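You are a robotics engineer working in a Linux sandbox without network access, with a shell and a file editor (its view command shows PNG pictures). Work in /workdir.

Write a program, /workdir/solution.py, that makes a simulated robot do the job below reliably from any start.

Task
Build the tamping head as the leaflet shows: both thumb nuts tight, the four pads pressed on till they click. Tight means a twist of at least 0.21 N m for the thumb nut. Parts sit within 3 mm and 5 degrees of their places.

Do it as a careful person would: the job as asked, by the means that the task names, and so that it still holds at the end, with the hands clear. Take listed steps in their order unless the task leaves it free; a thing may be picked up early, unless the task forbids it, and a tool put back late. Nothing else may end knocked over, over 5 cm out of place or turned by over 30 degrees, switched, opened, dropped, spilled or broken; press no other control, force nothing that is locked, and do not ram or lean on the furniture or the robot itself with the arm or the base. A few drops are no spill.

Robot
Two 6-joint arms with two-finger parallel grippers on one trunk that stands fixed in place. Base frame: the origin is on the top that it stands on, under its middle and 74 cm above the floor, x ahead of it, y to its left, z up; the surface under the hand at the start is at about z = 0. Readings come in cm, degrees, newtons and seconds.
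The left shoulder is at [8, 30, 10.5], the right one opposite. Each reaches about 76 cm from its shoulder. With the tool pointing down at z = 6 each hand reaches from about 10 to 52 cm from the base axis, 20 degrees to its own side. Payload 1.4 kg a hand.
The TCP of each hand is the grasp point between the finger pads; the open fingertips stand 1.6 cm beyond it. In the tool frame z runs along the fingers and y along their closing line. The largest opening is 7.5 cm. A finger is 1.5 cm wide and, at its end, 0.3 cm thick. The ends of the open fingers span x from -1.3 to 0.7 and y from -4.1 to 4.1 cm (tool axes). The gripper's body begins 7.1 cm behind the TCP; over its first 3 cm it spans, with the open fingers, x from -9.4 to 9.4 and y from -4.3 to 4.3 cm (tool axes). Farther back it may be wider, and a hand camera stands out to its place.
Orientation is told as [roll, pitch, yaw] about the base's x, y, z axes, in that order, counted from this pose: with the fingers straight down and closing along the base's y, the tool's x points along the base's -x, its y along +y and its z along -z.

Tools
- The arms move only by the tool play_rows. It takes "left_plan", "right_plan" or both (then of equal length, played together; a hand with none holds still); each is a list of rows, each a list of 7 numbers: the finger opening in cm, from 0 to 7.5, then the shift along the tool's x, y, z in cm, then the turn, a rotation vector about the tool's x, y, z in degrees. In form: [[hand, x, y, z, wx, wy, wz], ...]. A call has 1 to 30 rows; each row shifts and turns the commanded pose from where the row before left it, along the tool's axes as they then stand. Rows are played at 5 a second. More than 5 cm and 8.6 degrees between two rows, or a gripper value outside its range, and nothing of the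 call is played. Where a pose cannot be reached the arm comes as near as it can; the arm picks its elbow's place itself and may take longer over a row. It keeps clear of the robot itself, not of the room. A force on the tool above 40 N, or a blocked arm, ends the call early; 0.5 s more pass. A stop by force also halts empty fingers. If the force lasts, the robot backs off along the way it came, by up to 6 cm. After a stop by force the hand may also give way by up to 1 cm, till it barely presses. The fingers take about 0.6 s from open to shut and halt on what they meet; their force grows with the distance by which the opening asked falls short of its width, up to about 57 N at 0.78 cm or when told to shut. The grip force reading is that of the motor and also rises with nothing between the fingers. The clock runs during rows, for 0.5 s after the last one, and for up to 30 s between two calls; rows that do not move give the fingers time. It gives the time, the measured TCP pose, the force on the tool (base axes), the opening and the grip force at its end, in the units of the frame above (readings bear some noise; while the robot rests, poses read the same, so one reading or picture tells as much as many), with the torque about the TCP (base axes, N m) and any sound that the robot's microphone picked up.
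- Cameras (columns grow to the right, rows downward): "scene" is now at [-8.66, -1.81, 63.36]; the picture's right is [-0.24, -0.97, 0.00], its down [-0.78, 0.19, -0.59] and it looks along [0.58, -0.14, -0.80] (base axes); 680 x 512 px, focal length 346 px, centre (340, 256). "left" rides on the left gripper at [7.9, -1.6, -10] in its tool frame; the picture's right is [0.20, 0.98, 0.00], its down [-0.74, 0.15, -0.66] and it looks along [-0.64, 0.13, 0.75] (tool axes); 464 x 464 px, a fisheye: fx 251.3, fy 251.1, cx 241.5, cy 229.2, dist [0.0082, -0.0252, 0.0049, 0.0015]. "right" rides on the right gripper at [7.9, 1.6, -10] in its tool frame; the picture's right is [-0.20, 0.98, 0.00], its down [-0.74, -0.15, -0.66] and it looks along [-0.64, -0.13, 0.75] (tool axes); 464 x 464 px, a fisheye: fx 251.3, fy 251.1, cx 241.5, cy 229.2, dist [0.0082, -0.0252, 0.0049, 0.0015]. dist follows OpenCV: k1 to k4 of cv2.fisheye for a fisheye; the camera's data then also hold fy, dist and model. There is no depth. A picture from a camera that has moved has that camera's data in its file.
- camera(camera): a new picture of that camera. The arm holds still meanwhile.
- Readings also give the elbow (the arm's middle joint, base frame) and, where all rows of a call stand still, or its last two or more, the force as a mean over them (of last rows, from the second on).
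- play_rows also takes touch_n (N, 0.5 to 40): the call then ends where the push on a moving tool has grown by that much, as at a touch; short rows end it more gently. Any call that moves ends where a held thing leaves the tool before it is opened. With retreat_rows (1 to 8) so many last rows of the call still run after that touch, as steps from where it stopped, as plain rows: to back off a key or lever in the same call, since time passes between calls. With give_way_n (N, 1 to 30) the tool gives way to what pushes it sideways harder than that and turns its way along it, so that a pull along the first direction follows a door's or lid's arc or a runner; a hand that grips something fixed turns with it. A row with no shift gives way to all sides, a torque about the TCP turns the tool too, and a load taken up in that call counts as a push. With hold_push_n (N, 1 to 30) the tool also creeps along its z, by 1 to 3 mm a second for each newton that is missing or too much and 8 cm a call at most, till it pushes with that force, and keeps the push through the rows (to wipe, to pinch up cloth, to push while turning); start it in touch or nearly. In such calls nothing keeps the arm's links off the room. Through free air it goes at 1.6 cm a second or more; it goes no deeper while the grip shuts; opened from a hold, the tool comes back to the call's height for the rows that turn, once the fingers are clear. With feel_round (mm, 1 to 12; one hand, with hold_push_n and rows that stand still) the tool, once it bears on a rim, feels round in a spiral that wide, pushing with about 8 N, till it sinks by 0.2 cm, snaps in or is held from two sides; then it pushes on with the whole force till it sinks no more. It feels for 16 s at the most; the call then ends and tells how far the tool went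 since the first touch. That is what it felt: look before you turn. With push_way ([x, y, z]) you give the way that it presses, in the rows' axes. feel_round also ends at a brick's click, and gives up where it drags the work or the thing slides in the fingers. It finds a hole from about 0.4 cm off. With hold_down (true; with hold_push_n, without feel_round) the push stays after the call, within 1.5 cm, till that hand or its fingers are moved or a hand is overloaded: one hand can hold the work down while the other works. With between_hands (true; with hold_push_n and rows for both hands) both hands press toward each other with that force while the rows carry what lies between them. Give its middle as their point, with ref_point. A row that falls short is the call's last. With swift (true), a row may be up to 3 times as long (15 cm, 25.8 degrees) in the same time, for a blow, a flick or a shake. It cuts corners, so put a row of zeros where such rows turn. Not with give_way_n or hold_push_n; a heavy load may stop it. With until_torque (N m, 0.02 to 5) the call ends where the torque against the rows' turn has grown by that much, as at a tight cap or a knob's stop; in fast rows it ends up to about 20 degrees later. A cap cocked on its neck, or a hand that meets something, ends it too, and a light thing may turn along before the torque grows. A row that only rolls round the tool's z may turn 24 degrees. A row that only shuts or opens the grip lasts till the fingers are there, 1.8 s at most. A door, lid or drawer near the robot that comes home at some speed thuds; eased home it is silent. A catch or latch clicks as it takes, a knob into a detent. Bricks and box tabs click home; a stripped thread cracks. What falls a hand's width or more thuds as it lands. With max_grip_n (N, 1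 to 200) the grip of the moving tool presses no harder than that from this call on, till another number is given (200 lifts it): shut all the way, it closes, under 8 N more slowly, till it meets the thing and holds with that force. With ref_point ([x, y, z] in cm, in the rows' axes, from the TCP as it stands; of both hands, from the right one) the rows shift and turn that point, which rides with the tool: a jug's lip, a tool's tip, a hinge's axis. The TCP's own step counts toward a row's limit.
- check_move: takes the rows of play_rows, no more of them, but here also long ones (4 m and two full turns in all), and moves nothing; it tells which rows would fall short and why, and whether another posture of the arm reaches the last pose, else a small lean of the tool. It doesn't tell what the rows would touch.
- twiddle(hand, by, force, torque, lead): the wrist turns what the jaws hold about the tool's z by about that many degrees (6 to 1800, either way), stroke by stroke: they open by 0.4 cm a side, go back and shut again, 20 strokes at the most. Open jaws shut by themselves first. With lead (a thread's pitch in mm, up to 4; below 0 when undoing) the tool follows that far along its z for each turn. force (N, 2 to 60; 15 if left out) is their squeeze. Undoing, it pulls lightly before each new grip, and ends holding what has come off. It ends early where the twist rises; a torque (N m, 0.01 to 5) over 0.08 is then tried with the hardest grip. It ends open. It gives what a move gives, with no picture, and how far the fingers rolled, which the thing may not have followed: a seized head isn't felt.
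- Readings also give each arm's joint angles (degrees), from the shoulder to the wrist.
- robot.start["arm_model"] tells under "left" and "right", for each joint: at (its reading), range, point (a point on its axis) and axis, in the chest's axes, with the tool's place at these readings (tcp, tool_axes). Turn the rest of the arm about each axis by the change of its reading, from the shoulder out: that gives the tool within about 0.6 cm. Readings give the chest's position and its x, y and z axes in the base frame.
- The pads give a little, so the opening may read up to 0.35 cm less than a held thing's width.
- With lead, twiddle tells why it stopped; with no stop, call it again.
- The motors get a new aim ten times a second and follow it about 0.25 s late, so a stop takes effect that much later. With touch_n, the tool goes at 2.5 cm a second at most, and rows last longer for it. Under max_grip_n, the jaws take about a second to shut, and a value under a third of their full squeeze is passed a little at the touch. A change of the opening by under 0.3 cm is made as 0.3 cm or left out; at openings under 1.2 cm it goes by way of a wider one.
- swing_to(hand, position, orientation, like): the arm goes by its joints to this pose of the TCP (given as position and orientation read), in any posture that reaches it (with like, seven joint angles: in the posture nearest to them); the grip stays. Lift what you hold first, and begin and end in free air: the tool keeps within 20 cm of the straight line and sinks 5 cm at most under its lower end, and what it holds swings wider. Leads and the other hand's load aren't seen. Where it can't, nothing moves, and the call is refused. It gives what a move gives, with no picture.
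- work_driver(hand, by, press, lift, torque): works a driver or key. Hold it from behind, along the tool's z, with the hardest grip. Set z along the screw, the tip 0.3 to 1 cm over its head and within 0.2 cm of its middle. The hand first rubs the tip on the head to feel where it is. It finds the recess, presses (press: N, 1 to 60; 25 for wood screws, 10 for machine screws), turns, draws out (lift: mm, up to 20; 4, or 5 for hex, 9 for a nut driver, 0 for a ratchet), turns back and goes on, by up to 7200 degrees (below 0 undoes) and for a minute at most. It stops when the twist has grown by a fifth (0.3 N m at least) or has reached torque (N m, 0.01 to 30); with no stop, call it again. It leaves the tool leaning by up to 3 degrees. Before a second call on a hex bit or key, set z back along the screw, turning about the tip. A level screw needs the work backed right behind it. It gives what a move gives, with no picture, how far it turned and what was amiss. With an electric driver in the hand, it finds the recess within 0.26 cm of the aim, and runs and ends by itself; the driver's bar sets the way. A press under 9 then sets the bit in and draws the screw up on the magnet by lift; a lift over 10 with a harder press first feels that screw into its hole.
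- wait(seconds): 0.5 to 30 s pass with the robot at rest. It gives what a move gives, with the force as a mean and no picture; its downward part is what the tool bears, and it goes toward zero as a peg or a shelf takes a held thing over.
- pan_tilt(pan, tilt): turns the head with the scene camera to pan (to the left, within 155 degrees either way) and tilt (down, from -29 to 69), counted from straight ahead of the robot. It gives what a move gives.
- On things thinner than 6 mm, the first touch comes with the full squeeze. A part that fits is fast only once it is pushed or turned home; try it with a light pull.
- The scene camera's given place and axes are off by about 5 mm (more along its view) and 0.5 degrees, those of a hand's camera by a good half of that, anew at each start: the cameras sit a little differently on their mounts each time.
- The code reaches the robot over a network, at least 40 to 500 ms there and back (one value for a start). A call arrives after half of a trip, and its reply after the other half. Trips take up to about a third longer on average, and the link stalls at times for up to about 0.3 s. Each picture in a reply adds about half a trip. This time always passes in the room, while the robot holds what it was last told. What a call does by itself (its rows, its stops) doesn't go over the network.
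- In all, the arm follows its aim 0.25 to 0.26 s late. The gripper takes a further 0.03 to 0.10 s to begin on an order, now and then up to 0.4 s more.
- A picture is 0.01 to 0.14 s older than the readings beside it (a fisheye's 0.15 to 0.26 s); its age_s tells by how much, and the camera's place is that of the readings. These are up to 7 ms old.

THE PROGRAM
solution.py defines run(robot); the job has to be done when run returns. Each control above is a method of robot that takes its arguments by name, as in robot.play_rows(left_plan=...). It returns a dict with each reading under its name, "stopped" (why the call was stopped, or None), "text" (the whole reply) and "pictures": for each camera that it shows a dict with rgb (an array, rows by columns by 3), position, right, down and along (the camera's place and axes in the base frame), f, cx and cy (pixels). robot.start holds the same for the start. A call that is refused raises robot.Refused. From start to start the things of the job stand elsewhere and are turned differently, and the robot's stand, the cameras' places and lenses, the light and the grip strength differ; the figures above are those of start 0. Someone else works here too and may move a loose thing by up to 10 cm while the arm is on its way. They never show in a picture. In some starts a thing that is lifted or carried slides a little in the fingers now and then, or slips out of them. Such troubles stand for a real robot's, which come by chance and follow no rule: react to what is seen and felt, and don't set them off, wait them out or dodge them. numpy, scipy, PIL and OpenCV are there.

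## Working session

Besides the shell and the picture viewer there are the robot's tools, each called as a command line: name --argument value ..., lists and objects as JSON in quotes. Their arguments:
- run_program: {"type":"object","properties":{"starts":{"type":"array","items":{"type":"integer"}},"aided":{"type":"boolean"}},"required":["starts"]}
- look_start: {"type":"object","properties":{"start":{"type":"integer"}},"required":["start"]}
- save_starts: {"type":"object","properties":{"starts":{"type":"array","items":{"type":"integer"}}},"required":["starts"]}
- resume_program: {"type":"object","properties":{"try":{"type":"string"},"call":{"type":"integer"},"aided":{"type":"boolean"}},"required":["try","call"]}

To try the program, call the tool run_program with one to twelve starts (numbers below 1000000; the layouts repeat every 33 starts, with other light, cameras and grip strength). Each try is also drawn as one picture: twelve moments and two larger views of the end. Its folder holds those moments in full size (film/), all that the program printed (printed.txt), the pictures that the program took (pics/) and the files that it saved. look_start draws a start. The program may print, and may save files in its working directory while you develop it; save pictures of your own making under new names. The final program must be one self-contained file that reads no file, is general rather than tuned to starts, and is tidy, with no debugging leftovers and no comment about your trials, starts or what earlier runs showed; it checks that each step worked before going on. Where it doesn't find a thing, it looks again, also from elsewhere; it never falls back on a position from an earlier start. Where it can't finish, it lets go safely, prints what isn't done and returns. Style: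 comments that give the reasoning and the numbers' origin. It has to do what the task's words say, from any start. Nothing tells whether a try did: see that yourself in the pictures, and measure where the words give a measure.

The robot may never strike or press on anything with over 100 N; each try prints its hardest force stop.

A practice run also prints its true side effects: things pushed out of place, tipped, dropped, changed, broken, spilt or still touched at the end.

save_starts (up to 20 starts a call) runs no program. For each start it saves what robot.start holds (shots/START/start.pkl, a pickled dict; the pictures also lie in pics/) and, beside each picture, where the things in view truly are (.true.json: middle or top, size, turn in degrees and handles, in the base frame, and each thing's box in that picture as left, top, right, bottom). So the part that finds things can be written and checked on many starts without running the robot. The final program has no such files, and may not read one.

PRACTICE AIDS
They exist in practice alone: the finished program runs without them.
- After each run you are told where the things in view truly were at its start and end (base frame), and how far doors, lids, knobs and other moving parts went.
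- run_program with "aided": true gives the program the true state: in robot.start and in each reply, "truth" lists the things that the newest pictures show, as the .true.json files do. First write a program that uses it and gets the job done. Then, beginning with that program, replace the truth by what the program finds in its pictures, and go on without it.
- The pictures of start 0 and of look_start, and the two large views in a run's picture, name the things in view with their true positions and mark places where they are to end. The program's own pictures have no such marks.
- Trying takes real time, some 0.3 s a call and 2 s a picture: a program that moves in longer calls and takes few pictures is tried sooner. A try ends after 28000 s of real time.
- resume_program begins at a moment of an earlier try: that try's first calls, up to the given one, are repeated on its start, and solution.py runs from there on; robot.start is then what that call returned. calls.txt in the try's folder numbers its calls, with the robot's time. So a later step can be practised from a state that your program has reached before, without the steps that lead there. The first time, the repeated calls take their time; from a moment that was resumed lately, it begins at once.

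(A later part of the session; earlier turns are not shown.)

```bash
cd /workdir && cat src/9_job.py; cat tail.py; cat e0.py; cat build.sh
```

```text
# ---------------------------------------------------------------------------- the job

# The seats on the manifold, in the leaflet's order.
SEATS = {kind: [shift(x, 0, z) for x in xs] for kind, xs, z in [
    (BARREL, PORTS, DECK), (ROD, PORTS, SPIGOT_TOP), (PLATE, [0], BARREL_TOP), (NUT, STUDS, PLATE_TOP),
    (PAD, PORTS, ROD_TOP - SOCKET)]}
THREAD = 0.125  # cm for each turn (M8)
NUT_START = 0.75  # how high over the plate a nut comes to rest on its stud, unturned
NUT_PINCH = 1.2
NUT_OPENING = 4.5
STROKE_STEP = 8  # degrees
# The twist as read, in N m: 0.21 are asked for, the wrist's friction adds 0.08, and readings scatter by 0.05.
TIGHT = 0.4


class Job(Handling):

    def vacant(self, kind):
        taken = [thing.place[0] for thing in self.fitted if thing.kind is kind]
        return [seat for seat in SEATS[kind] if seat[0, 3] not in taken]

    def fit(self, kind, left):
        """Fits a part of this kind, so that so many of its seats are left."""
        for _ in range(6):
            if len(self.vacant(kind)) <= left:
                mark(self, '%s%d' % (kind.name[-3:], left))  #DBG
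                return
            if self.mislaid or not self.parts(kind):
                self.search(kind)
            self.calibrate_arms()
            arm, part, lean, target = self.plan(kind, self.vacant(kind))
            self.pick(arm, part, lean)
            if isinstance(target, Thing):
                self.attempt = arm, lean, target.place
                self.set_down(arm, target)
            else:
                self.attempt = arm, lean, carry(arm.manifold, target[:3, 3])
                self.join(arm, target)
        raise Trouble(f'a {kind.name} does not get within reach of its place')

    def join(self, arm, seat):
        kind, misses, arm.clicked = arm.held.kind, [], False
        for _ in range(4):
            goal = self.enter(arm, self.bring(arm, seat), misses)
            if goal is None:
                continue
            if kind is NUT or (self.press if kind is PAD else self.sink)(arm, goal):
                break
            self.rise(arm, ENTRY[kind] + HOVER - self.height(arm, goal))
        else:
            raise Trouble(f'a {kind.name} does not go home')
        part = Thing(kind, shift(z=NUT_START * (kind is NUT)) @ seat)
        self.let_go(arm)
        self.fitted.append(part)
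        self.confirm(arm, part)

    def confirm(self, arm, part):
        """Checks that a fitted part is on its seat, from here or else from farther off."""
        if self.inspect(arm, part):
            return
        around = carry(arm.manifold, part.place + part.kind.top * Z) + 7 * circle(4)
        for joints in lookouts(arm, around, self.obstacles(arm), 3, (14, 24)):
            self.travel(arm, joints)
            if self.inspect(arm, part):
                return
        self.fitted.remove(part)
        self.mislaid = True
        raise Trouble(f'a {part.kind.name} has not stayed in its place')

    def inspect(self, arm, part):
        """Whether a fitted part is seen in its place; against the bright manifold it may seem 0.5 cm off."""
        view = arm.look()
        seen = self.sight_work(arm, view)
        frame = (arm.manifold if seen is None else seen) @ part.frame
        view.blockers = arm.in_the_way() + self.work_solids(arm, part)
        fit = view.find(frame, part.kind.outline, deviations(0.2, 0.2, 0.3, 2, 2, 1))
        print('  inspect', seen is not None, to_step(inv(frame) @ fit.frame), '%.2f %d' % (fit.share, fit.count))  #DBG
        return fit.good(0.45, 12) and length(fit.frame[:3, 3] - frame[:3, 3]) < 0.75

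    def press(self, arm, goal):
        """Presses the held pad down ever harder. Tells whether it clicked."""
        for force in (6, 12, 18, 24, 28, 32):
            if arm.clicked:
                break
            command = arm.bearing(carry(arm.tool, arm.held.place), -force * Z)
            arm.steady(list(np.linspace(arm.command, command, 4)[1:]), free=False)
            print('  press', force, to_step(inv(goal) @ arm.tool @ arm.held.frame), arm.reply[arm.side + '_contact_force'])  #DBG
        return arm.clicked

    # ---- the nuts

    def stroke(self, nut):
        """An arm and its tool poses, in the nut's frame, for the longest clockwise stroke. The wrist's
        last axis passes beside the fingers, so the whole arm has to circle the stud."""
        leans = np.arange(-10, 41, 10)
        heights = NUT_PINCH + np.maximum(leans, 0) / 80  # a leaning finger's front corner dips towards the plate
        pinches = pose(turns(Y, -leans) @ DOWN, np.outer(heights, Z)) @ shift(0, 0, -PINCH[2])
        tools = pose(turns(Z, -np.arange(0, 720, STROKE_STEP))) @ pinches[:, None]
        best = (0,)
        for arm in self.ready_arms():
            frame = arm.manifold @ shift(nut.place[0], 0, PLATE_TOP)
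            costs = effort(arm, frame @ tools, NUT_START + 1.6, NUT_OPENING, self.fixtures(arm, nut))
            costs += self.wariness(arm, carry(arm.manifold, nut.place))[np.searchsorted(LEANS, leans), None]
            joints = arm.linkage.solve(frame @ tools)
            for lean, cost, row, postures in zip(leans, costs, tools, joints):
                smooth = np.isfinite(cost[:-1] + cost[1:]) & (np.nan_to_num(abs(np.diff(postures, axis=0))).max(1) < 20)
                for first in range(360 // STROKE_STEP):
                    count = np.argmin(np.r_[smooth[first:first + 27], False])
                    if count > 2:
                        merit = count / (1 + abs(lean) / 80 + cost[first:first + count + 1].mean() / 20)
                        best = max(best, (merit, arm, lean, row[first:first + count + 1]), key=lambda entry: entry[0])
        if not best[0]:
            raise Trouble('no arm can turn a thumb nut')
        print('stroke', best[1].side, best[2], STROKE_STEP * (len(best[3]) - 1), '%.1f' % best[0])  #DBG
        _, arm, lean, tools = best
        self.attempt = arm, np.searchsorted(LEANS, lean), carry(arm.manifold, nut.place)
        return arm, tools

    def reach_nut(self, nut, way):
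        """Brings open fingers over a nut. Returns the arm and the tool poses of its stroke."""
        arm, tools = self.stroke(nut)
        tools = tools[::way]
        hover = arm.linkage.solve(shift(z=1.6) @ arm.manifold @ nut.frame @ tools[0])
        self.make_room(arm, hover)
        arm.opening = NUT_OPENING
        self.travel(arm, hover)
        arm.anchor()
        if not self.inspect(arm, nut):
            raise Trouble('a thumb nut is not to be seen on its stud')
        arm.settle(arm.manifold @ nut.frame @ tools[0], PINCH, 0.8, 0.2)
        return arm, tools

    def grip_nut(self, arm, nut, tools, force):
        """Centres the fingers on a nut and shuts them. Returns the postures of the stroke."""
        tools = arm.manifold @ nut.frame @ tools
        pinch = carry(tools[0], PINCH)
        if length((carry(arm.tool, PINCH) - pinch)[:2]) > 0.25:
            arm.settle(tools[0], PINCH, 0, 0.15)
        for _ in range(2):
            if abs(carry(arm.tool, PINCH)[2] - pinch[2]) > 0.22:
                arm.lower(PINCH, pinch[2])
        e = to_step(inv(tools[0]) @ arm.tool)[:3]  #DBG
        arm.set_opening(0, max_grip_n=force)
        print('  grip', force, e, arm.gap, self.robot.n)  #DBG
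        if not NUT.fills(arm.gap):
            raise Trouble('the fingers did not close on a thumb nut')
        return arm.linkage.solve(tools)

    def release_nut(self, arm, nut, tools, path):
        """Opens the fingers and takes them back to the start of the stroke. Returns how far they had got."""
        if not NUT.fills(arm.gap):
            raise Trouble('the fingers slipped off a thumb nut')
        steps = np.argmin(length(path - arm.joints))
        print('    turned', steps * STROKE_STEP, to_step(inv(arm.linkage.place(path[steps])) @ arm.tool)[:3], arm.reply[arm.side + '_wrist_torque'][2], arm.reply['stopped'])  #DBG
        arm.relax()
        arm.set_opening(NUT_OPENING)
        arm.follow(arm.linkage.solve(arm.manifold @ nut.frame @ tools[steps::-1]))
        return steps * STROKE_STEP

    def holds_twist(self, arm, nut, tools):
        """Keeps the command 2.7 degrees ahead of the gripped nut, for which the wrist gives 0.47 N m.
        Tells whether the nut stands that. It has twelve flats, so within 30 degrees the fingers find a hold."""
        frame, stiff = arm.manifold @ nut.frame, 0
        for _ in range(16):
            turned = to_step(inv(frame) @ arm.tool @ inv(tools[0]))[5]
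            if turned - 2.7 < -STROKE_STEP * (len(tools) - 1):
                break
            arm.play(arm.lead([arm.linkage.solve(frame @ pose((0, 0, turned - 2.7)) @ tools[0])]) * 3)
            stiff = stiff + 1 if arm.reply[arm.side + '_wrist_torque'][2] > TIGHT else 0
            print('    twist %.1f' % turned, arm.reply[arm.side + '_wrist_torque'][2], (arm.command - arm.reading)[5].round(2))  #DBG
            if stiff == 2:
                return True
        return False

    def screw(self, nut, gap=None):
        """Turns a nut till it is tight, or, counting the turns, till there is a gap between it and the
        plate. Returns the angle that it went."""
        goal = -np.inf if gap is None else PLATE_TOP + gap
        way = 1 if goal < nut.place[2] else -1
        arm, tools = self.reach_nut(nut, way)
        total, tight = 0, False
        for _ in range(70):
            steps = int(min((nut.place[2] - goal) * way / THREAD * 360 / STROKE_STEP, len(tools) - 1))
            if tight or steps < 2:
                self.rise(arm, 2.0)
                self.inspect(arm, nut), self.inspect(arm, next(thing for thing in self.fitted if thing.kind is PLATE))  #DBG
                return total
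            # On the way down the grip would slip before the thread could strip.
            path = self.grip_nut(arm, nut, tools[:steps + 1], 35 if way > 0 else 50)
            free = arm.play(arm.lead(path[1:]), **({'until_torque': 0.25} if way > 0 else {}))
            angle = self.release_nut(arm, nut, tools, path)
            if way > 0 and not free:
                path = self.grip_nut(arm, nut, tools, 45)
                tight = self.holds_twist(arm, nut, tools)
                angle += self.release_nut(arm, nut, tools, path)
            total += angle
            nut.frame[2, 3] = PLATE_TOP if tight else max(nut.place[2] - way * THREAD * angle / 360, PLATE_TOP)
            if total > 9 * 360:
                break
        raise Trouble('a thumb nut does not get tight')

    def fasten(self):
        """The studs stand outside the barrels, so a nut that is run home alone levers the plate's other
        end up, 7.6 times as far. So the second nut finds its stop against the first, which is still
        loose, and is eased off; then they are tightened in turn, till one no longer gives."""
        first, second = (thing for thing in self.fitted if thing.kind is NUT)
        for nut, gap in (first, 0.25), (second, None), (second, 0.08), (first, None):
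            self.persist(self.screw, nut, gap)
        for nut in second, first, second, first:
            if self.persist(self.screw, nut) < 45:
                mark(self, 'tight')  #DBG
                return
        raise Trouble('the thumb nuts keep coming loose')

    # ---- the whole

    def recover(self):
        """Gets the hands clear and empty after a step has failed."""
        if self.attempt:
            self.setbacks.append(self.attempt)
        self.attempt = None
        for arm in self.arms:
            if arm.held and not arm.held.kind.fills(arm.gap):
                arm.held, self.mislaid = None, True
            if not arm.held and arm.opening == 0:
                arm.relax()
                arm.set_opening(min(arm.gap + 1.5, WIDE_OPEN))
            for _ in range(4):
                centres, radii = arm.balls(arm.joints, arm.gap, arm.held)
                if clearance((centres, radii), self.loose_solids() + self.work_solids(arm)) < 1.2:
                    self.rise(arm, 1.5)
            if arm.held:
                spots = self.spots(arm.held.kind, 25)
                costs = [effort(arm, spot.frame @ spins(spot.kind) @ inv(arm.held.frame), LIFT, narrow(spot.kind),
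                                self.fixtures(arm), guided=False).min() for spot in spots]
                self.set_down(arm, spots[np.argmin(costs)])

    def persist(self, step, *arguments):
        """Does a step; when it fails, puts things right and takes it up again."""
        for number in itertools.count():
            try:
                if number:
                    self.recover()
                result, self.attempt = step(*arguments), None
                return result
            except Trouble as trouble:
                print('TROUBLE', trouble, self.robot.n, traceback.format_exc().split('\n')[-5].strip()[-40:])  #DBG
                mark(self, 'trouble%d' % self.robot.n)  #DBG
                if number == 7:
                    raise
                print(f'Trying again, as {trouble}.')

    def calibrate_arms(self):
        if not self.ready_arms():
            for arm in self.arms:
                self.calibrate(arm)
        if not self.ready_arms():
            self.find_manifold()
            raise Trouble("the hands' cameras do not make out the manifold")

    def get_ready(self):
        for arm in self.arms:
            arm.anchor()
        self.survey()
        for arm in self.arms:
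            if not arm.calibrated:
                self.calibrate(arm)
        mark(self, 'ready')  #DBG

    def fit_all(self, kind):
        for left in reversed(range(len(SEATS[kind]))):
            self.persist(self.fit, kind, left)

    def withdraw(self):
        """Puts down what is still in a hand and gets both hands clear."""
        self.recover()
        for arm in self.arms:
            self.park(arm)


def run(robot):
    job = Job(robot)
    steps = [('looking the bench over', job.persist, job.get_ready),
             ('fitting the barrels', job.fit_all, BARREL),
             ('fitting the piston rods', job.fit_all, ROD),
             ('fitting the guide plate', job.fit_all, PLATE),
             ('starting the thumb nuts', job.fit_all, NUT),
             ('tightening the thumb nuts', job.fasten),
             ('pressing the pads on', job.fit_all, PAD)]
    for number, (_, step, *arguments) in enumerate(steps):
        try:
            step(*arguments)
        except Trouble as trouble:
            print(f"Giving up, as {trouble}. Not done: {', '.join(name for name, *_ in steps[number:])}.")
            break
    else:
        print('The tamping head is built.')
    try:
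        job.persist(job.withdraw)
    except Trouble as trouble:
        print(f'The hands could not be withdrawn, as {trouble}.')
    mark(job, 'end')  #DBG


# ======== development harness
import pickle, time, traceback
np.set_printoptions(precision=2, suppress=True, linewidth=170)
LOG = dict(calls=[], views=[], marks={})
KINDS = {k.name: k for k in CUES}
_print = print; _log = open('log.txt', 'w')
def print(*a): _print(*a, file=_log, flush=True)
class Rec:
    def __init__(s, robot): s._r = robot; s.n = 0; s.start = robot.start; s.Refused = robot.Refused
    def __getattr__(s, k):
        f = getattr(s._r, k)
        def g(**kw):
            try: r = f(**kw)
            except s.Refused as e: s.n += 1; print('  #%d %s REFUSED' % (s.n, k), str(e)[:200]); raise
            s.n += 1
            LOG['calls'].append((s.n, k, kw, {a: b for a, b in r.items() if a not in ('pictures', 'truth')}))
            if k == 'camera': s.pic = r['pictures'][kw['camera']]
            if k == 'camera' and kw['camera'] == 'scene': LOG.setdefault('scenes', []).append((s.n, s.pic))
            odd = [l for l in r['text'].split('\n') if l and l.split(':')[0] not in r and 'allow a turn' not in l]
            if odd and k != 'camera': print('  #%d %s' % (s.n, k), ' | '.join(odd)[:420])
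            return r
        return g
_look = SeeingArm.look
def look(self, *a, **k):
    v = _look(self, *a, **k)
    v.rec = dict(n=self.robot.n, side=self.side, pic=self.robot.pic, tool=self.tool, mount=self.mount, gap=self.gap, fits=[],
                 manifold=self.manifold, held=self.held and (self.held.kind.name, self.held.frame))
    LOG['views'].append(v.rec); return v
SeeingArm.look = look
_find = View.find
def find(self, expected, outline, spread):
    f = _find(self, expected, outline, spread)
    if hasattr(self, 'rec'):
        e = self.visible(f.frame, outline); p, n = self.drawn(f.frame, e)
        ok = np.zeros(0, bool)
        if len(e):
            q, st = self.edges_near(p, n, e[:, 9:], 2); ok = (st > 1) & (abs(((q - p) * n).sum(1)) < 1)
        self.rec['fits'].append(dict(name=outline.__name__, camera=self.frame, expected=expected, spread=spread, frame=f.frame, cov=f.covariance, share=f.share, count=f.count, px=p, ok=ok,
                                     blockers=[(b.corners, b.planes) for b in self.blockers]))
    return f
View.find = find
def th(t): return t and (t.kind.name, t.frame.copy(), t.doubt)
def mark(job, name):
    LOG['marks'][name] = dict(n=job.robot.n, start=job.robot.start, stood=list(job.stood), loose=[th(t) for t in job.loose], fitted=[th(t) for t in job.fitted], furniture=[th(t) for t in job.furniture],
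        arms=[dict(state=a.state.copy(), spread=a.spread.copy(), manifold=a.manifold, calibrated=a.calibrated, opening=a.opening, command=a.command, reading=a.reading, gap=a.gap, habit=a.habit, held=th(a.held)) for a in job.arms])
    print('MARK', name, 'call', job.robot.n)
def restore(robot, folder, name):
    m = pickle.load(open('/workdir/runs/%s/log.pkl' % folder, 'rb'))['marks'][name]
    robot.resumed = robot.start; robot.start = m['start']; robot.n = m['n']; job = Job(robot); T = lambda t: t and Thing(KINDS[t[0]], *t[1:])
    job.loose, job.fitted, job.furniture = [T(t) for t in m['loose']], [T(t) for t in m['fitted']], [T(t) for t in m['furniture'] if isinstance(t, tuple)]
    for a, d in zip(job.arms, m['arms']):
        a.state[:] = d.pop('state'); d['held'] = T(d['held']); a.__dict__.update(d); a.linkage = a.stated.moved(a.footing(a.errors)); a.reply = robot.resumed
    job.stood = m['stood']
    return job
main = run
def run(robot):
    robot = Rec(robot); t = time.time()
    end = 'ok'
    try: main(robot)
    except Exception as e: print(traceback.format_exc()[-1500:]); end = repr(e)[:100]
    _print(end, 'last', list(LOG['marks'])[-2:], 'troubles', sum(k.startswith('trou') for k in LOG['marks']), 'real %.0f' % (time.time() - t))
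    pickle.dump(LOG, open('log.pkl', 'wb'))

#!/bin/bash
# build.sh -> final solution.py ; build.sh exp.py -> with the dev harness and an experiment
cd /workdir
if [ -n "$1" ]; then cat src/[0-9]*.py tail.py "$@" > solution.py; else cat src/[0-9]*.py | grep -v '#DBG$' > solution.py; fi
python -m py_compile solution.py
```

```bash
cd /workdir && cat src/1_geometry.py src/2_parts.py
```

```text
"""Builds the tamping head as its leaflet shows.

Order: four barrels onto the manifold's spigots, four piston rods into the barrels, the guide
plate over rods and studs, two thumb nuts tight, four pads pressed on.

The scene camera finds the parts roughly. Each arm then learns the errors of its readings by
looking at the manifold, and every grasp and every joining is aimed with the hand's camera, by
fitting the known outlines of the parts to the edges in the picture.

Units: cm, degrees, newtons. A pose is a 4 x 4 matrix. A part's own frame has its origin in the
middle of its foot and z up; for the manifold and the plate, x runs along the length.
"""
import copy
import itertools

import cv2
import numpy as np
from scipy.spatial import ConvexHull
from scipy.spatial.transform import Rotation

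X, Y, Z = np.eye(3)
DOWN = np.diag([-1.0, 1.0, -1.0])  # the tool's axes at orientation [0, 0, 0]


class Trouble(Exception):
    """A step did not work out."""


# ---------------------------------------------------------------------------- geometry

def pose(turn=(0, 0, 0), place=(0, 0, 0)):
    """A pose from a rotation vector in degrees, or poses from rotation matrices, and a position."""
    turn = np.asarray(turn, float)
    if turn.ndim == 1:
        turn = cv2.Rodrigues(np.radians(turn))[0]
    result = np.zeros(np.broadcast_shapes(turn.shape[:-2], np.shape(place)[:-1]) + (4, 4))
    result[..., :3, :3], result[..., :3, 3], result[..., 3, 3] = turn, place, 1
    return result


def shift(x=0.0, y=0.0, z=0.0):
    return pose(np.eye(3), (x, y, z))


def turns(axis, angles):
    """Rotation matrices about one axis."""
    skew, angles = np.cross(np.eye(3), axis), np.radians(angles)[..., None, None]
    return np.eye(3) + np.sin(angles) * skew + (1 - np.cos(angles)) * (skew @ skew)


def rotated(turn, vectors):
    return np.einsum('...ij,...j->...i', turn, vectors)


def inv(frame):
    back = np.swapaxes(frame[..., :3, :3], -1, -2)
    return pose(back, -rotated(back, frame[..., :3, 3]))


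def carry(frame, points):
    """Points given in a frame (or in each of many), expressed in that frame's parent."""
    origin = frame[:3, 3] if frame.ndim == 2 else frame[..., None, :3, 3]
    return np.asarray(points, float) @ np.swapaxes(frame[..., :3, :3], -1, -2) + origin


def to_pose(step):
    """A step is a shift and a rotation vector, six numbers."""
    return pose(step[3:], step[:3])


def to_step(frame):
    turn = Rotation.from_matrix(frame[..., :3, :3]).as_rotvec(degrees=True)
    return np.concatenate([frame[..., :3, 3], turn], -1)


def squared_up(axes):
    """The rotation nearest to three axes that were read with rounding."""
    return Rotation.from_matrix(np.transpose(axes)).as_matrix()


def turned_about(frame, turn, point):
    """The frame after a turn (base axes) about a point."""
    return pose(turn, point) @ shift(*-np.asarray(point)) @ frame


def heading(vector):
    return np.degrees(np.arctan2(vector[1], vector[0]))


def angle_about(axis, start, end):
    """The turn about an axis that takes one direction to the side of another."""
    along = (start * axis).sum(-1) * (end * axis).sum(-1)
    return np.degrees(np.arctan2((np.cross(start, end) * axis).sum(-1), (start * end).sum(-1) - along))


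def wrap(angle):
    return (angle + 180) % 360 - 180


def length(vectors):
    return np.linalg.norm(vectors, axis=-1)


def unit(vectors):
    return vectors / (length(vectors)[..., None] + 1e-12)


def circle(count):
    angle = np.arange(count) * 2 * np.pi / count
    return np.c_[np.cos(angle), np.sin(angle), np.zeros(count)]


def box(xs, ys, zs):
    return np.array(list(itertools.product(xs, ys, zs)), float)


def drum(radius, low, high, x=0.0):
    return np.vstack([circle(12) * radius * 1.02 + (x, 0, z) for z in (low, high)])


class Solid:
    """A convex body, for clearances and for what hides what in a picture."""

    def __init__(self, corners, planes=None):
        self.corners = np.asarray(corners, float)
        if planes is None:
            planes = np.unique(ConvexHull(self.corners).equations.round(5), axis=0)
        self.planes = planes

    def at(self, frame):
        return Solid(carry(frame, self.corners), self.planes @ inv(frame))

    def distance(self, points):
        """Negative inside; beside a corner it errs on the small side."""
        return (points @ self.planes[:, :3].T + self.planes[:, 3]).max(-1)

    def hides(self, eye, points, margin):
        """Whether the body, grown by margin, lies between the eye and each point."""
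        start = self.planes[:, :3] @ eye + self.planes[:, 3] - margin
        rate = (points - eye) @ self.planes[:, :3].T + 1e-12
        cut = -start / rate
        enter = np.where(rate < 0, cut, 0).max(1)
        leave = np.where(rate > 0, cut, 1).min(1)
        return np.maximum(enter, 0) < np.minimum(leave, 1)


def hidden(solids, eye, points, margin=0.1):
    result = np.zeros(len(points), bool)
    for solid in solids:
        result |= solid.hides(eye, points, margin)
    return result


# ---------------------------------------------------------------------------- the parts

# Sizes as measured on the parts.
PORTS = (-9.0, -3.0, 3.0, 9.0)  # spigots, and the plate's bushes, along the manifold
STUDS = (-13.8, 13.8)
DECK = 2.4  # the manifold's top face
SPIGOT_TOP = 3.05
STUD_TOP = 9.9
BARREL_TOP = DECK + 5.0
ROD_TOP = SPIGOT_TOP + 7.6
PLATE_TOP = BARREL_TOP + 1.2

# Colour weights on the balanced picture. Each is high on the inside of an edge, and scaled so
# that a clear edge drops by 2 or more.
LIGHT = np.array([1, 0, 0]) / 25  # metal and white; the mat has little red
STEEL = np.array([0, 0, 1]) / 22  # the same, where it borders on orange
DARK = np.array([0, -1, 0]) / 15
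BLUE = np.array([-0.6, -0.4, 1]) / 11
BRASS = np.array([0.6, 0.4, -1]) / 14
ORANGE = np.array([1, -0.6, -0.4]) / 14

# An outline is a table of edge samples: point, tangent, outward direction, colour weight.


def straight(start, end, outward, colour, spacing=0.3):
    start, end = np.array(start, float), np.array(end, float)
    count = max(2, int(length(end - start) / spacing))
    points = start + np.outer((np.arange(count) + 0.5) / count, end - start)
    rest = np.r_[(end - start) / length(end - start), outward, colour]
    return np.c_[points, np.tile(rest, (count, 1))]


def ring(radius, z, colour, x=0.0, count=32):
    out = circle(count)
    return np.c_[out * radius + (x, 0, z), np.cross(Z, out), out, np.tile(colour, (count, 1))]


def near(edges, eye):
    return edges[((eye - edges[:, :3]) * edges[:, 6:9]).sum(1) > 0]


def far(edges, eye):
    return edges[((eye - edges[:, :3]) * edges[:, 6:9]).sum(1) <= 0]


def flanks(radius, low, high, colour, eye, x=0.0, spacing=0.25):
    """The two sides of an upright cylinder as the eye sees them."""
    towards = (eye - (x, 0, 0)) * (1, 1, 0)
    share = min(radius / max(length(towards), 1e-6), 1.0)
    towards /= max(length(towards), 1e-6)
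    sides = [towards * share + sign * np.sqrt(1 - share ** 2) * np.cross(Z, towards) for sign in (1, -1)]
    return np.vstack([straight(out * radius + (x, 0, low), out * radius + (x, 0, high), out, colour, spacing)
                      for out in sides])


def silhouette(radius, low, high, colour, eye):
    top = (far if eye[2] > high else near)(ring(radius, high, colour), eye)
    foot = (near if eye[2] > low else far)(ring(radius, low, colour), eye)
    return np.vstack([top, foot, flanks(radius, low, high, colour, eye)])


def rectangle(half_x, half_y, z, colour):
    return np.vstack(
        [straight((-half_x, s * half_y, z), (half_x, s * half_y, z), s * Y, colour, 0.4) for s in (1, -1)]
        + [straight((s * half_x, -half_y, z), (s * half_x, half_y, z), s * X, colour, 0.25) for s in (1, -1)])


def manifold_outline(eye):
    holes = [ring(0.2, SPIGOT_TOP, -LIGHT, x, 10) for x in PORTS]
    tips = [ring(0.39, STUD_TOP, LIGHT, x, 12) for x in STUDS]
    return np.vstack([rectangle(15.5, 2.83, DECK, LIGHT)] + holes + tips)


def barrel_outline(eye):
    return silhouette(1.58, 0.0, 4.95, BLUE, eye)


def mouth_outline(eye):
    """Of a barrel on the manifold only the rim is true; the bright metal eats into its other edges."""
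    return far(ring(1.6, 5.0, BLUE), eye)


def tip_outline(eye):
    """A piston rod's chamfered tip and the dark groove under it."""
    return np.vstack([near(ring(0.59, 7.45, LIGHT, count=20), eye), far(ring(0.48, 7.6, LIGHT, count=20), eye),
                      near(ring(0.59, 7.06, LIGHT, count=12), eye)])


def rod_outline(eye):
    piston = ring(1.21, 1.5, STEEL)
    shank = Solid(drum(0.6, 1.5, 7.6))  # it mirrors its surroundings and shows no edge of its own
    return np.vstack([piston[~shank.hides(eye, piston[:, :3], 0.05)], near(ring(1.26, 0.6, ORANGE), eye),
                      tip_outline(eye)])


def plate_outline(eye):
    top, foot = rectangle(15.5, 2.2, 1.2, DARK), rectangle(15.5, 2.2, 0.0, DARK)
    bushes = [ring(radius, 1.2, sign * LIGHT, x, 20) for x in PORTS for radius, sign in ((0.97, 1), (0.62, -1))]
    return np.vstack([far(top, eye), near(foot, eye)] + bushes)


def nut_outline(eye):
    return np.vstack([silhouette(1.48, 0.7, 1.7, BRASS, eye), ring(0.4, 1.7, -BRASS, count=16)])


def pad_outline(eye):
    return np.vstack([silhouette(2.1, 1.18, 2.5, LIGHT, eye), near(ring(2.1, 2.5, LIGHT), eye)])


def holder_outline(eye):
    return np.vstack([far(rectangle(9.4, 2.2, 1.6, DARK), eye), near(rectangle(9.4, 2.2, 0.0, DARK), eye)])


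def leaflet_outline(eye):
    """The front edge, and the sides as far up as the mat lies behind them."""
    return np.vstack([straight((-20, 0, 0), (20, 0, 0), -Y, LIGHT, 0.5)]
                     + [straight((s * 21, 0.7, 2), (s * 21, 5.5, 10), s * X, LIGHT, 0.5) for s in (1, -1)])


def column(radius, heights):
    return [(0, 0, z, radius) for z in heights]


class Kind:
    """bodies: its convex pieces. balls: a cover of it (x, y, z, radius) for when it is carried.
    width and grip: how wide it is between the fingers, and how high above its foot they pinch it.
    weight: in newtons. symmetry: after how many degrees of yaw it looks the same; 0 if it is round.
    give: by how much, at most, a grip reads short of its width."""

    def __init__(self, name, outline, bodies, balls=(), width=None, grip=None, weight=None, symmetry=0, give=0.5):
        self.name, self.outline, self.balls, self.symmetry = name, outline, np.array(balls), symmetry
        self.width, self.grip, self.weight, self.give = width, grip, weight, give
        self.solids = [Solid(corners) for corners in bodies]
        self.top = np.vstack(bodies)[:, 2].max()

    def fills(self, gap):
        """Whether shut fingers that are this far apart have such a part between them."""
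        return -self.give < gap - self.width < 0.25


MANIFOLD = Kind('manifold', manifold_outline,
                [box((-15.5, 15.5), (-2.8, 2.8), (0, DECK)), box((-9.7, 9.7), (-3.4, 3.4), (0, 1.7))]
                + [drum(0.4, DECK, STUD_TOP, x) for x in STUDS], symmetry=180)
BARREL = Kind('barrel', barrel_outline, [drum(1.6, 0, 5.0)], column(1.8, (1.3, 2.5, 3.7)), 3.2, 3.2, 0.4)
ROD = Kind('piston rod', rod_outline, [drum(1.25, 0, 1.5), drum(0.6, 1.5, 7.6)],
           column(1.3, [0.9]) + column(0.7, (2.5, 4, 5.5, 7)), 1.2, 6.1, 0.7)
PLATE = Kind('guide plate', plate_outline, [box((-15.5, 15.5), (-2.2, 2.2), (0, 1.2))],
             np.c_[box(np.linspace(-15, 15, 21), (-1.6, 1.6), [0.6]), np.full(42, 0.8)], 4.4, 1.1, 4.2, 180)
NUT = Kind('thumb nut', nut_outline, [drum(1.5, 0.65, 1.7), drum(0.8, 0, 0.65)], column(1.5, [1.2]), 3.0, 1.35, 0.6)
PAD = Kind('pad', pad_outline, [drum(2.1, 1.1, 2.5), drum(1.2, 0, 1.1)], column(2.1, [1.8]), 4.2, 1.7, 0.3, give=1.5)

# Things to keep clear of, with a margin for how roughly they are found. The leaflet's frame lies in
# the middle of its front edge; it leans back along y by 30 degrees, and the wall stands 22 cm behind that edge.
HOLDER = Kind('piston holder', holder_outline, [box((-9.7, 9.7), (-2.5, 2.5), (0, 1.8))], symmetry=180)
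CARTON = Kind('carton', None, [box((-9.5, 9.5), (-7.5, 7.5), (0, 9))], symmetry=180)
LEAFLET = Kind('leaflet', leaflet_outline,
               [np.vstack([box((-22.5, 22.5), (-1.2, 21), [0]), box((-22.5, 22.5), (14.2, 18), [27.5])]),
                box((-150, 150), (20, 60), (0, 150))], symmetry=360)


class Thing:
    def __init__(self, kind, frame, doubt=1.0):
        self.kind, self.frame, self.doubt = kind, frame, doubt  # doubt: how far off it may stand, one deviation

    @property
    def place(self):
        return self.frame[:3, 3]

    def solids(self, parent=np.eye(4)):
        return [solid.at(parent @ self.frame) for solid in self.kind.solids]


def joint_outline(things):
    """The outline of several things, without the edges that they hide from each other."""
    solids = [thing.solids() for thing in things]

    def outline(eye):
        tables = []
        for thing, own in zip(things, solids):
            own_outline = mouth_outline if thing.kind is BARREL else thing.kind.outline
            edges = own_outline(carry(inv(thing.frame), eye))
            turn = thing.frame[:3, :3].T
            edges = np.c_[carry(thing.frame, edges[:, :3]), edges[:, 3:6] @ turn, edges[:, 6:9] @ turn, edges[:, 9:]]
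            others = [solid for group in solids if group is not own for solid in group]
            tables.append(edges[~hidden(others, eye, edges[:, :3])])
        return np.vstack(tables)
    return outline
```

```bash
cd /workdir && cat src/6_belief.py src/7_plan.py
```

```text
# ---------------------------------------------------------------------------- calibration

def finger_outline(side, opening):
    """The fingers' edges as the hand's camera sees them against the mat, on the tool's plane x = 0.4."""
    near = [(3.17, -2.91), (3.48, 0.16), (3.71, 1.35), (3.95, 1.7), (4.08, 1.52), (4.45, -0.56), (4.55, -1.07),
            (5.32, -2.92)]
    far = [(-5.37, -2.71), (-4.66, -1.0), (-4.16, 1.77), (-3.87, 1.57), (-3.69, 1.27), (-3.18, 0.17), (-2.63, -1.91),
           (-2.42, -2.81)]
    edges = []
    for corners in near, far:
        points = np.c_[np.full(8, 0.4), corners]
        points[:, 1] -= np.sign(points[:, 1]) * (WIDE_OPEN - opening) / 2
        edges += [straight(a, b, np.cross(X, unit(b - a)), DARK, 0.2) for a, b in zip(points, points[1:])]
    mirror = (1, 1, 1) if side == 'right' else (1, -1, 1)
    return np.vstack(edges) * np.r_[mirror * 3, 1, 1, 1]


# What the arm's model leaves unexplained from one posture to the next, as a step of the camera.
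UNEXPLAINED = deviations(0.05, 0.05, 0.05, 0.12, 0.12, 0.12)


class SeeingArm(Arm):
    """An arm that learns its errors, and where the manifold stands for it, with a Kalman filter."""

    def __init__(self, robot, side):
        self.state = np.zeros(6 + len(ARM_SPREAD))  # a step of the manifold, then the arm's errors
        self.spread = deviations(*[1e-3] * 6, *ARM_SPREAD)
        self.manifold = None
        self.calibrated = False
        super().__init__(robot, side, self.state[6:])

    def look(self):
        view = View(self.robot.camera(camera=self.side)['pictures'][self.side])
        view.frame = self.tool @ self.mount
        view.blockers = self.in_the_way()
        return view

    def in_the_way(self):
        return [solid.at(self.tool) for solid in finger_solids(self.gap) + [PALM]]

    def loosen(self, distance, angle):
        """The manifold may have slid on the mat by about so much."""
        self.spread[:6, :6] += deviations(distance, distance, 0, 0, 0, angle)

    def rates(self, frame, in_hand=False):
        """How a thing seems to step, in its own frame, with each unknown of the arm."""
        errors = np.eye(len(ARM_SPREAD)) * 1e-3
        joints = self.joints + self.error(self.reading, errors) * (not in_hand)
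        footings = np.array([self.footing(self.errors + error * (not in_hand)) for error in errors])
        mounts = self.mount @ np.array([to_pose(error[12:18]) for error in errors])
        cameras = footings @ self.stated.place(joints) @ mounts
        return np.c_[np.zeros((6, 6)), to_step(inv(frame) @ self.tool @ self.mount @ inv(cameras) @ frame).T / 1e-3]

    def doubt(self, frame, rates, in_hand=False):
        """The covariance of where a thing seems to be."""
        camera = inv(frame) @ self.tool @ self.mount
        lever = to_step(camera @ np.array([to_pose(step) for step in np.eye(6) * 1e-3]) @ inv(camera)).T / 1e-3
        return rates @ self.spread @ rates.T + lever @ UNEXPLAINED @ lever.T * (0.1 if in_hand else 1)

    def learn(self, expected, fit, rates, doubt):
        gain = self.spread @ rates.T @ np.linalg.inv(doubt)
        self.state += gain @ to_step(inv(expected) @ fit.frame)
        self.spread -= gain @ (doubt - fit.covariance) @ gain.T
        self.spread = (self.spread + self.spread.T) / 2
        self.manifold = self.manifold @ to_pose(self.state[:6])
        self.state[:6] = 0
        self.linkage = self.stated.moved(self.footing(self.errors))

    def sight_fingers(self, view):
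        """The open fingers in the picture tell how the camera sits on the hand."""
        tool, blockers, view.blockers = self.tool, view.blockers, []
        rates = self.rates(tool, True)
        doubt = self.doubt(tool, rates, True) + deviations(0.04, 0.03, 0.04, 0.3, 0.3, 0.3)
        fit = view.find(tool, lambda eye: finger_outline(self.side, self.gap), doubt)
        view.blockers = blockers
        if fit.good(0.6):
            self.learn(tool, fit, rates, doubt)
            view.frame = self.tool @ self.mount
        return fit.good(0.6)

    def sight_manifold(self, view, outline):
        """Learns from the manifold in the picture. Returns its pose as seen from this posture, or None."""
        rates = self.rates(self.manifold)
        rates[:, :6] = np.eye(6)
        spread = self.spread.copy()
        for distance, angle, share in (0.02, 0.04, 0.5), (0.7, 2, 0.55):  # it may have been nudged
            self.loosen(distance, angle)
            doubt = self.doubt(self.manifold, rates)
            fit = view.find(self.manifold, outline, doubt)
            if fit.good(share, 35):
                break
        else:
            self.spread = spread
            return None
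        seen = inv(view.frame) @ fit.frame
        self.learn(self.manifold, fit, rates, doubt)
        view.frame = self.tool @ self.mount
        return view.frame @ seen

    def sight(self, view, frame, outline, spread, in_hand=False):
        """Fits a thing that lies within spread of frame."""
        return view.find(frame, outline, spread + self.doubt(frame, self.rates(frame, in_hand), in_hand))



# ---------------------------------------------------------------------------- planning

# The camera mast stands on a round foot at the origin and leans back to the head; these are the
# sizes by which the robot keeps clear of it. Each arm has a base plate.
MAST = [Solid(drum(5.3, 0, 6.2, -0.15)), Solid(box((-2.9, 2.9), (-2.1, 2.1), (0, 10.3))),
        Solid(np.vstack([drum(2.05, 9, 10, -0.1), drum(2.05, 51, 52, -14.8)]))]
ROBOT = MAST + [Solid(drum(9, 50, 72, -15))] + [Solid(box((3, 10.6), (19.4 * s, 40.6 * s), (0, 0.6))) for s in (1, -1)]
TUCKED = np.array([0, -60, 122, 76, 90, 0.0])  # the hand drawn in over its shoulder
STOWED = np.array([0, -25, 55, 70, 90, 0.0])  # the hand as high as the head, so that it hides nothing of the mat
RAISED = np.array([0, -12, 78, 70, 90, 0.0])  # the hand about 30 cm ahead of its shoulder and as high
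ROOMY = 4.0  # cm; more clearance than this is not told apart
LEANS = np.array([*range(-40, 51, 10), 55, 60, 64, 67])


def clearance(balls, solids, floor=0.0):
    """For each posture, the least gap from its balls to the solids and to a floor."""
    centres, radii = balls
    gaps = np.minimum(centres[..., 2] - radii - floor, ROOMY)
    radii = np.broadcast_to(radii, centres.shape[:-1])
    lowest, highest = centres - radii[..., None] - ROOMY, centres + radii[..., None] + ROOMY
    least, most = lowest.reshape(-1, 3).min(0), highest.reshape(-1, 3).max(0)
    for solid in solids:
        low, high = solid.corners.min(0), solid.corners.max(0)
        if (most > low).all() and (least < high).all():
            near = ((highest > low) & (lowest < high)).all(-1)
            gaps[near] = np.minimum(gaps[near], solid.distance(centres[near]) - radii[near])
    return gaps.min(-1)


def room(arm, joints, balls, solids, floor, opening=WIDE_OPEN):
    """The clearance of an arm, also that of its hand and load from its own foot and upper arm."""
    centres, radii = balls
    gaps = clearance(balls, solids, floor)
    shoulder, elbow = np.moveaxis(arm.linkage.hinges(joints)[0][..., None, 1:3, :], -2, 0)
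    for start, end, radius in (arm.stated.points[0] * (1, 1, 0), shoulder, 5.5), (shoulder, elbow, 4.5):
        span, offsets = end - start, centres[..., :-ARM_BALLS, :] - start
        share = np.clip((offsets * span).sum(-1) / (span * span).sum(-1), 0, 1)
        gaps = np.minimum(gaps, (length(offsets - share[..., None] * span) - radius - radii[:-ARM_BALLS]).min(-1))
    # The robot judges its distance from the mast by the command, which may lead the joints by 0.5 cm.
    close = clearance(balls, MAST, -9) < ROOMY
    if close.any():
        reading = joints[close] - arm.error(joints[close])
        commanded = clearance(arm.balls(reading + arm.trail(reading, 0), opening, stated=True), MAST, -9) - 0.5
        gaps = np.array(gaps)
        gaps[close] = np.minimum(gaps[close], np.where(commanded < ROOMY - 1, commanded, ROOMY))
    return gaps


def foot(arm):
    return Solid(drum(6.0, 0, 16) + arm.stated.points[0] * (1, 1, 0))


def arm_solids(arm, joints):
    """An arm in a posture, as an obstacle for the other one."""
    centres, radii = arm.balls(joints, WIDE_OPEN, arm.held)
    corners = centres[:, None] + radii[:, None, None] * np.vstack([np.eye(3), -np.eye(3)]) * 1.2
    upper = np.vstack([corners[-ARM_BALLS:-6].reshape(-1, 3), foot(arm).corners[12:]])
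    return [Solid(piece.reshape(-1, 3)) for piece in (corners[:-ARM_BALLS], corners[-7:], upper)] + [foot(arm)]


def spins(kind):
    """The turns about the upright that leave a part as it is."""
    return pose(turns(Z, np.arange(0, 360, kind.symmetry or 10)))


def grips(kind):
    """Tool poses in a part's frame, by lean and by yaw. The hand may lean about the line along
    which its fingers close: their faces stay upright, and it reaches farther and higher.
    A steep lean brings the camera down to the mat, unless the part is taken near its top."""
    leans = np.radians(LEANS)
    heights = np.maximum(np.minimum(2.4 + 8.4 * np.sin(leans) - 11.8 * np.cos(leans), kind.top - 0.25), kind.grip)
    return spins(kind) @ (pose(turns(Y, -LEANS) @ DOWN, np.outer(heights, Z)) @ shift(*-PINCH))[:, None]


def effort(arm, tools, lift, opening, solids, guided=True, lenient=False):
    """How awkward each tool pose is, along with the one a lift above it; infinite where it won't do.
    A guided part has to move straight up and down. A plan keeps a reserve for how a part will lie
    in the hand; the move itself is judged leniently."""
    lifted = arm.linkage.solve(shift(z=lift) @ tools) if guided else arm.linkage.above(tools, lift)
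    joints = np.stack([arm.linkage.solve(tools), lifted])
    leeway = arm.linkage.leeway(joints - arm.errors[:6]).min(0)
    gaps = np.full(leeway.shape, -np.inf)
    reached = leeway > (1.5 if lenient else 5 if guided else 3)
    if reached.any():
        balls = arm.balls(joints[:, reached], opening)
        floor = np.where(balls[1] < 1.5, -1.2, -0.3)  # the fingertips may come down to the mat
        gaps[reached] = room(arm, joints[:, reached], balls, solids, floor, opening).min(0)
    cost = (np.maximum(16 - leeway, 0) / 8) ** 2 + (np.maximum(1.3 - gaps, 0) / 0.5) ** 2
    cost += np.nan_to_num((joints[0, ..., 5] / 150) ** 2 + ((joints[0, ..., 4] - 90) / 60) ** 2)
    return np.where(gaps > (-0.2 if lenient else 0.15), cost, np.inf)


def overlook(arm, tool, solids):
    """A posture about straight above a tool pose, with the hand and its load over all loose parts."""
    joints = arm.linkage.solve(tool) + np.insert(box(range(-44, 1, 2), range(-15, 31, 5), range(-25, 26, 5)), [0, 3, 3], 0, 1)
    balls, tools = arm.balls(joints, WIDE_OPEN, arm.held), arm.linkage.place(joints)
    cost = length(tools[:, :3, 3] - tool[:3, 3] - 8 * Z) + length(to_step(inv(tool) @ tools)[:, 3:]) / 8
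    cost += 4 * np.maximum(2.5 - room(arm, joints, balls, solids, 7.5), 0) + 9 * np.maximum(4 - arm.linkage.leeway(joints), 0)
    return joints[np.argmin(cost)]


def route(arm, goal, solids):
    """Postures that lead to a goal posture with room to spare, and high over the parts on a long way."""
    start = arm.joints

    def lifted(joints):
        return [joints] + [joints + (hub - joints) * share * (PITCH if share < 1 else [0, 1, 1, 1, 1, 1])
                           for hub in (RAISED, TUCKED) for share in (0.25, 0.5, 0.75, 1)]

    def duration(stops):
        return abs(np.diff(stops, axis=0) * (1.5, 1.5, 1, 0.7, 0.5, 0.4)).max(1).sum()

    def judge(stops):
        """By how much a way is roomier than wanted, whether it will do at a pinch, and its postures."""
        path = np.vstack([np.linspace(a, b, int(duration([a, b]) / 3) + 2)[1:] for a, b in zip(stops, stops[1:])
                          if duration([a, b]) > 0] or [goal[None]])
        postures = np.vstack([start, path])
        centres, radii = arm.balls(postures, arm.opening, arm.held)
        gaps = room(arm, postures, (centres, radii), solids, -3, arm.opening)
        heights = (centres[..., 2] - radii).min(1)
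        # Near its ends the way may be as tight and as low as they are.
        ways = [length(centres[:, 0] - centres[end, 0]) for end in (0, -1)]
        wanted = np.minimum.reduce([gaps[0] + 0.25 * ways[0], gaps[-1] + 0.25 * ways[1], 0 * gaps + 3.2])
        high = np.minimum.reduce([heights[0] + 0.4 * ways[0] - 1.5, heights[-1] + 0.4 * ways[1] - 1.5, 0 * gaps + 11])
        least = np.minimum.reduce([gaps[0] + 0.06 * ways[0], gaps[-1] + 0.06 * ways[1], 0 * gaps + 1.2]) - 0.2
        will_do = (gaps > least).all() and heights.min() > min(*heights[[0, -1]], 3) - 0.3
        return will_do, min((gaps - wanted).min() + 0.2, (heights - high).min()), path

    best, draws = (False, -np.inf), np.random.default_rng(0)
    tries = [np.array([start, up, down, goal]) for up in lifted(start) for down in lifted(goal)]
    for stops in sorted(tries, key=duration):
        best = max(best, (*judge(stops), stops), key=lambda entry: entry[:2])
        if best[0] and best[1] >= 0:
            return best[2]
    # A tight corner: the best way so far gets a further stop near each end, and its stops are shifted at random.
    stops = np.insert(best[3], [1, 3], 0.7 * best[3][[0, 3]] + 0.3 * best[3][[1, 2]], 0)
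    best = (*best[:3], stops)
    for number in range(400):
        stops = best[3].copy()
        stops[draws.integers(1, 5)] += draws.normal(0, (1, 1, 1.5, 1.5, 1.5, 2)) * draws.choice([1.5, 4, 10])
        stops[1:-1] = np.clip(stops[1:-1], arm.linkage.low + (5, 15, 20, 5, 30, 6), arm.linkage.high - (5, 5, 25, 5, 30, 6))
        best = max(best, (*judge(stops), stops), key=lambda entry: entry[:2])
        if best[0] and (best[1] >= 0 or number > 100):
            return best[2]
    raise Trouble(f'there is no clear way for the {arm.side} arm')


def lookouts(arm, points, solids, count, distances):
    """Postures, unlike each other, from which the hand's camera sees all the points, with ample room."""
    draws = np.random.default_rng(0).uniform(-1, 1, (6000, 6))
    joints = (0, 25, 70, 55, 90, 0) + draws * (25, 50, 55, 28, 35, 105)
    joints[:, 0] += arm.linkage.swivel_to(points.mean(0))
    cameras = arm.linkage.place(joints) @ arm.mount
    local = carry(inv(cameras), points)
    off = np.degrees(np.arccos(unit(local)[..., 2])).max(1)
    away = length(local.mean(1))
    steep = (cameras[:, 2, 3] - points[:, 2].mean()) / away
    cost = np.maximum(off - 38, 0) / 3 + abs(away - np.clip(away, *distances)) / 4 + np.maximum(0.6 - steep, 0) * 12
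    order = [i for i in np.argsort(cost)[:600] if off[i] < 50]
    balls = arm.balls(joints[order], WIDE_OPEN)
    order = np.array(order, int)[(room(arm, joints[order], balls, solids, 8) >= ROOMY) & (arm.linkage.leeway(joints[order]) > 4)]
    if not len(order):
        return []
    joints, cost = joints[order], cost[order]
    chosen = [np.argmin(cost + off[order] / 20)]
    while len(chosen) < min(count, len(joints)):
        apart = length((joints[:, None] - joints[chosen]) * (1, 1.5, 1.5, 1.5, 1.2, 0.6)).min(1)
        chosen.append(np.argmax(apart - 20 * cost))
    return joints[chosen]
```

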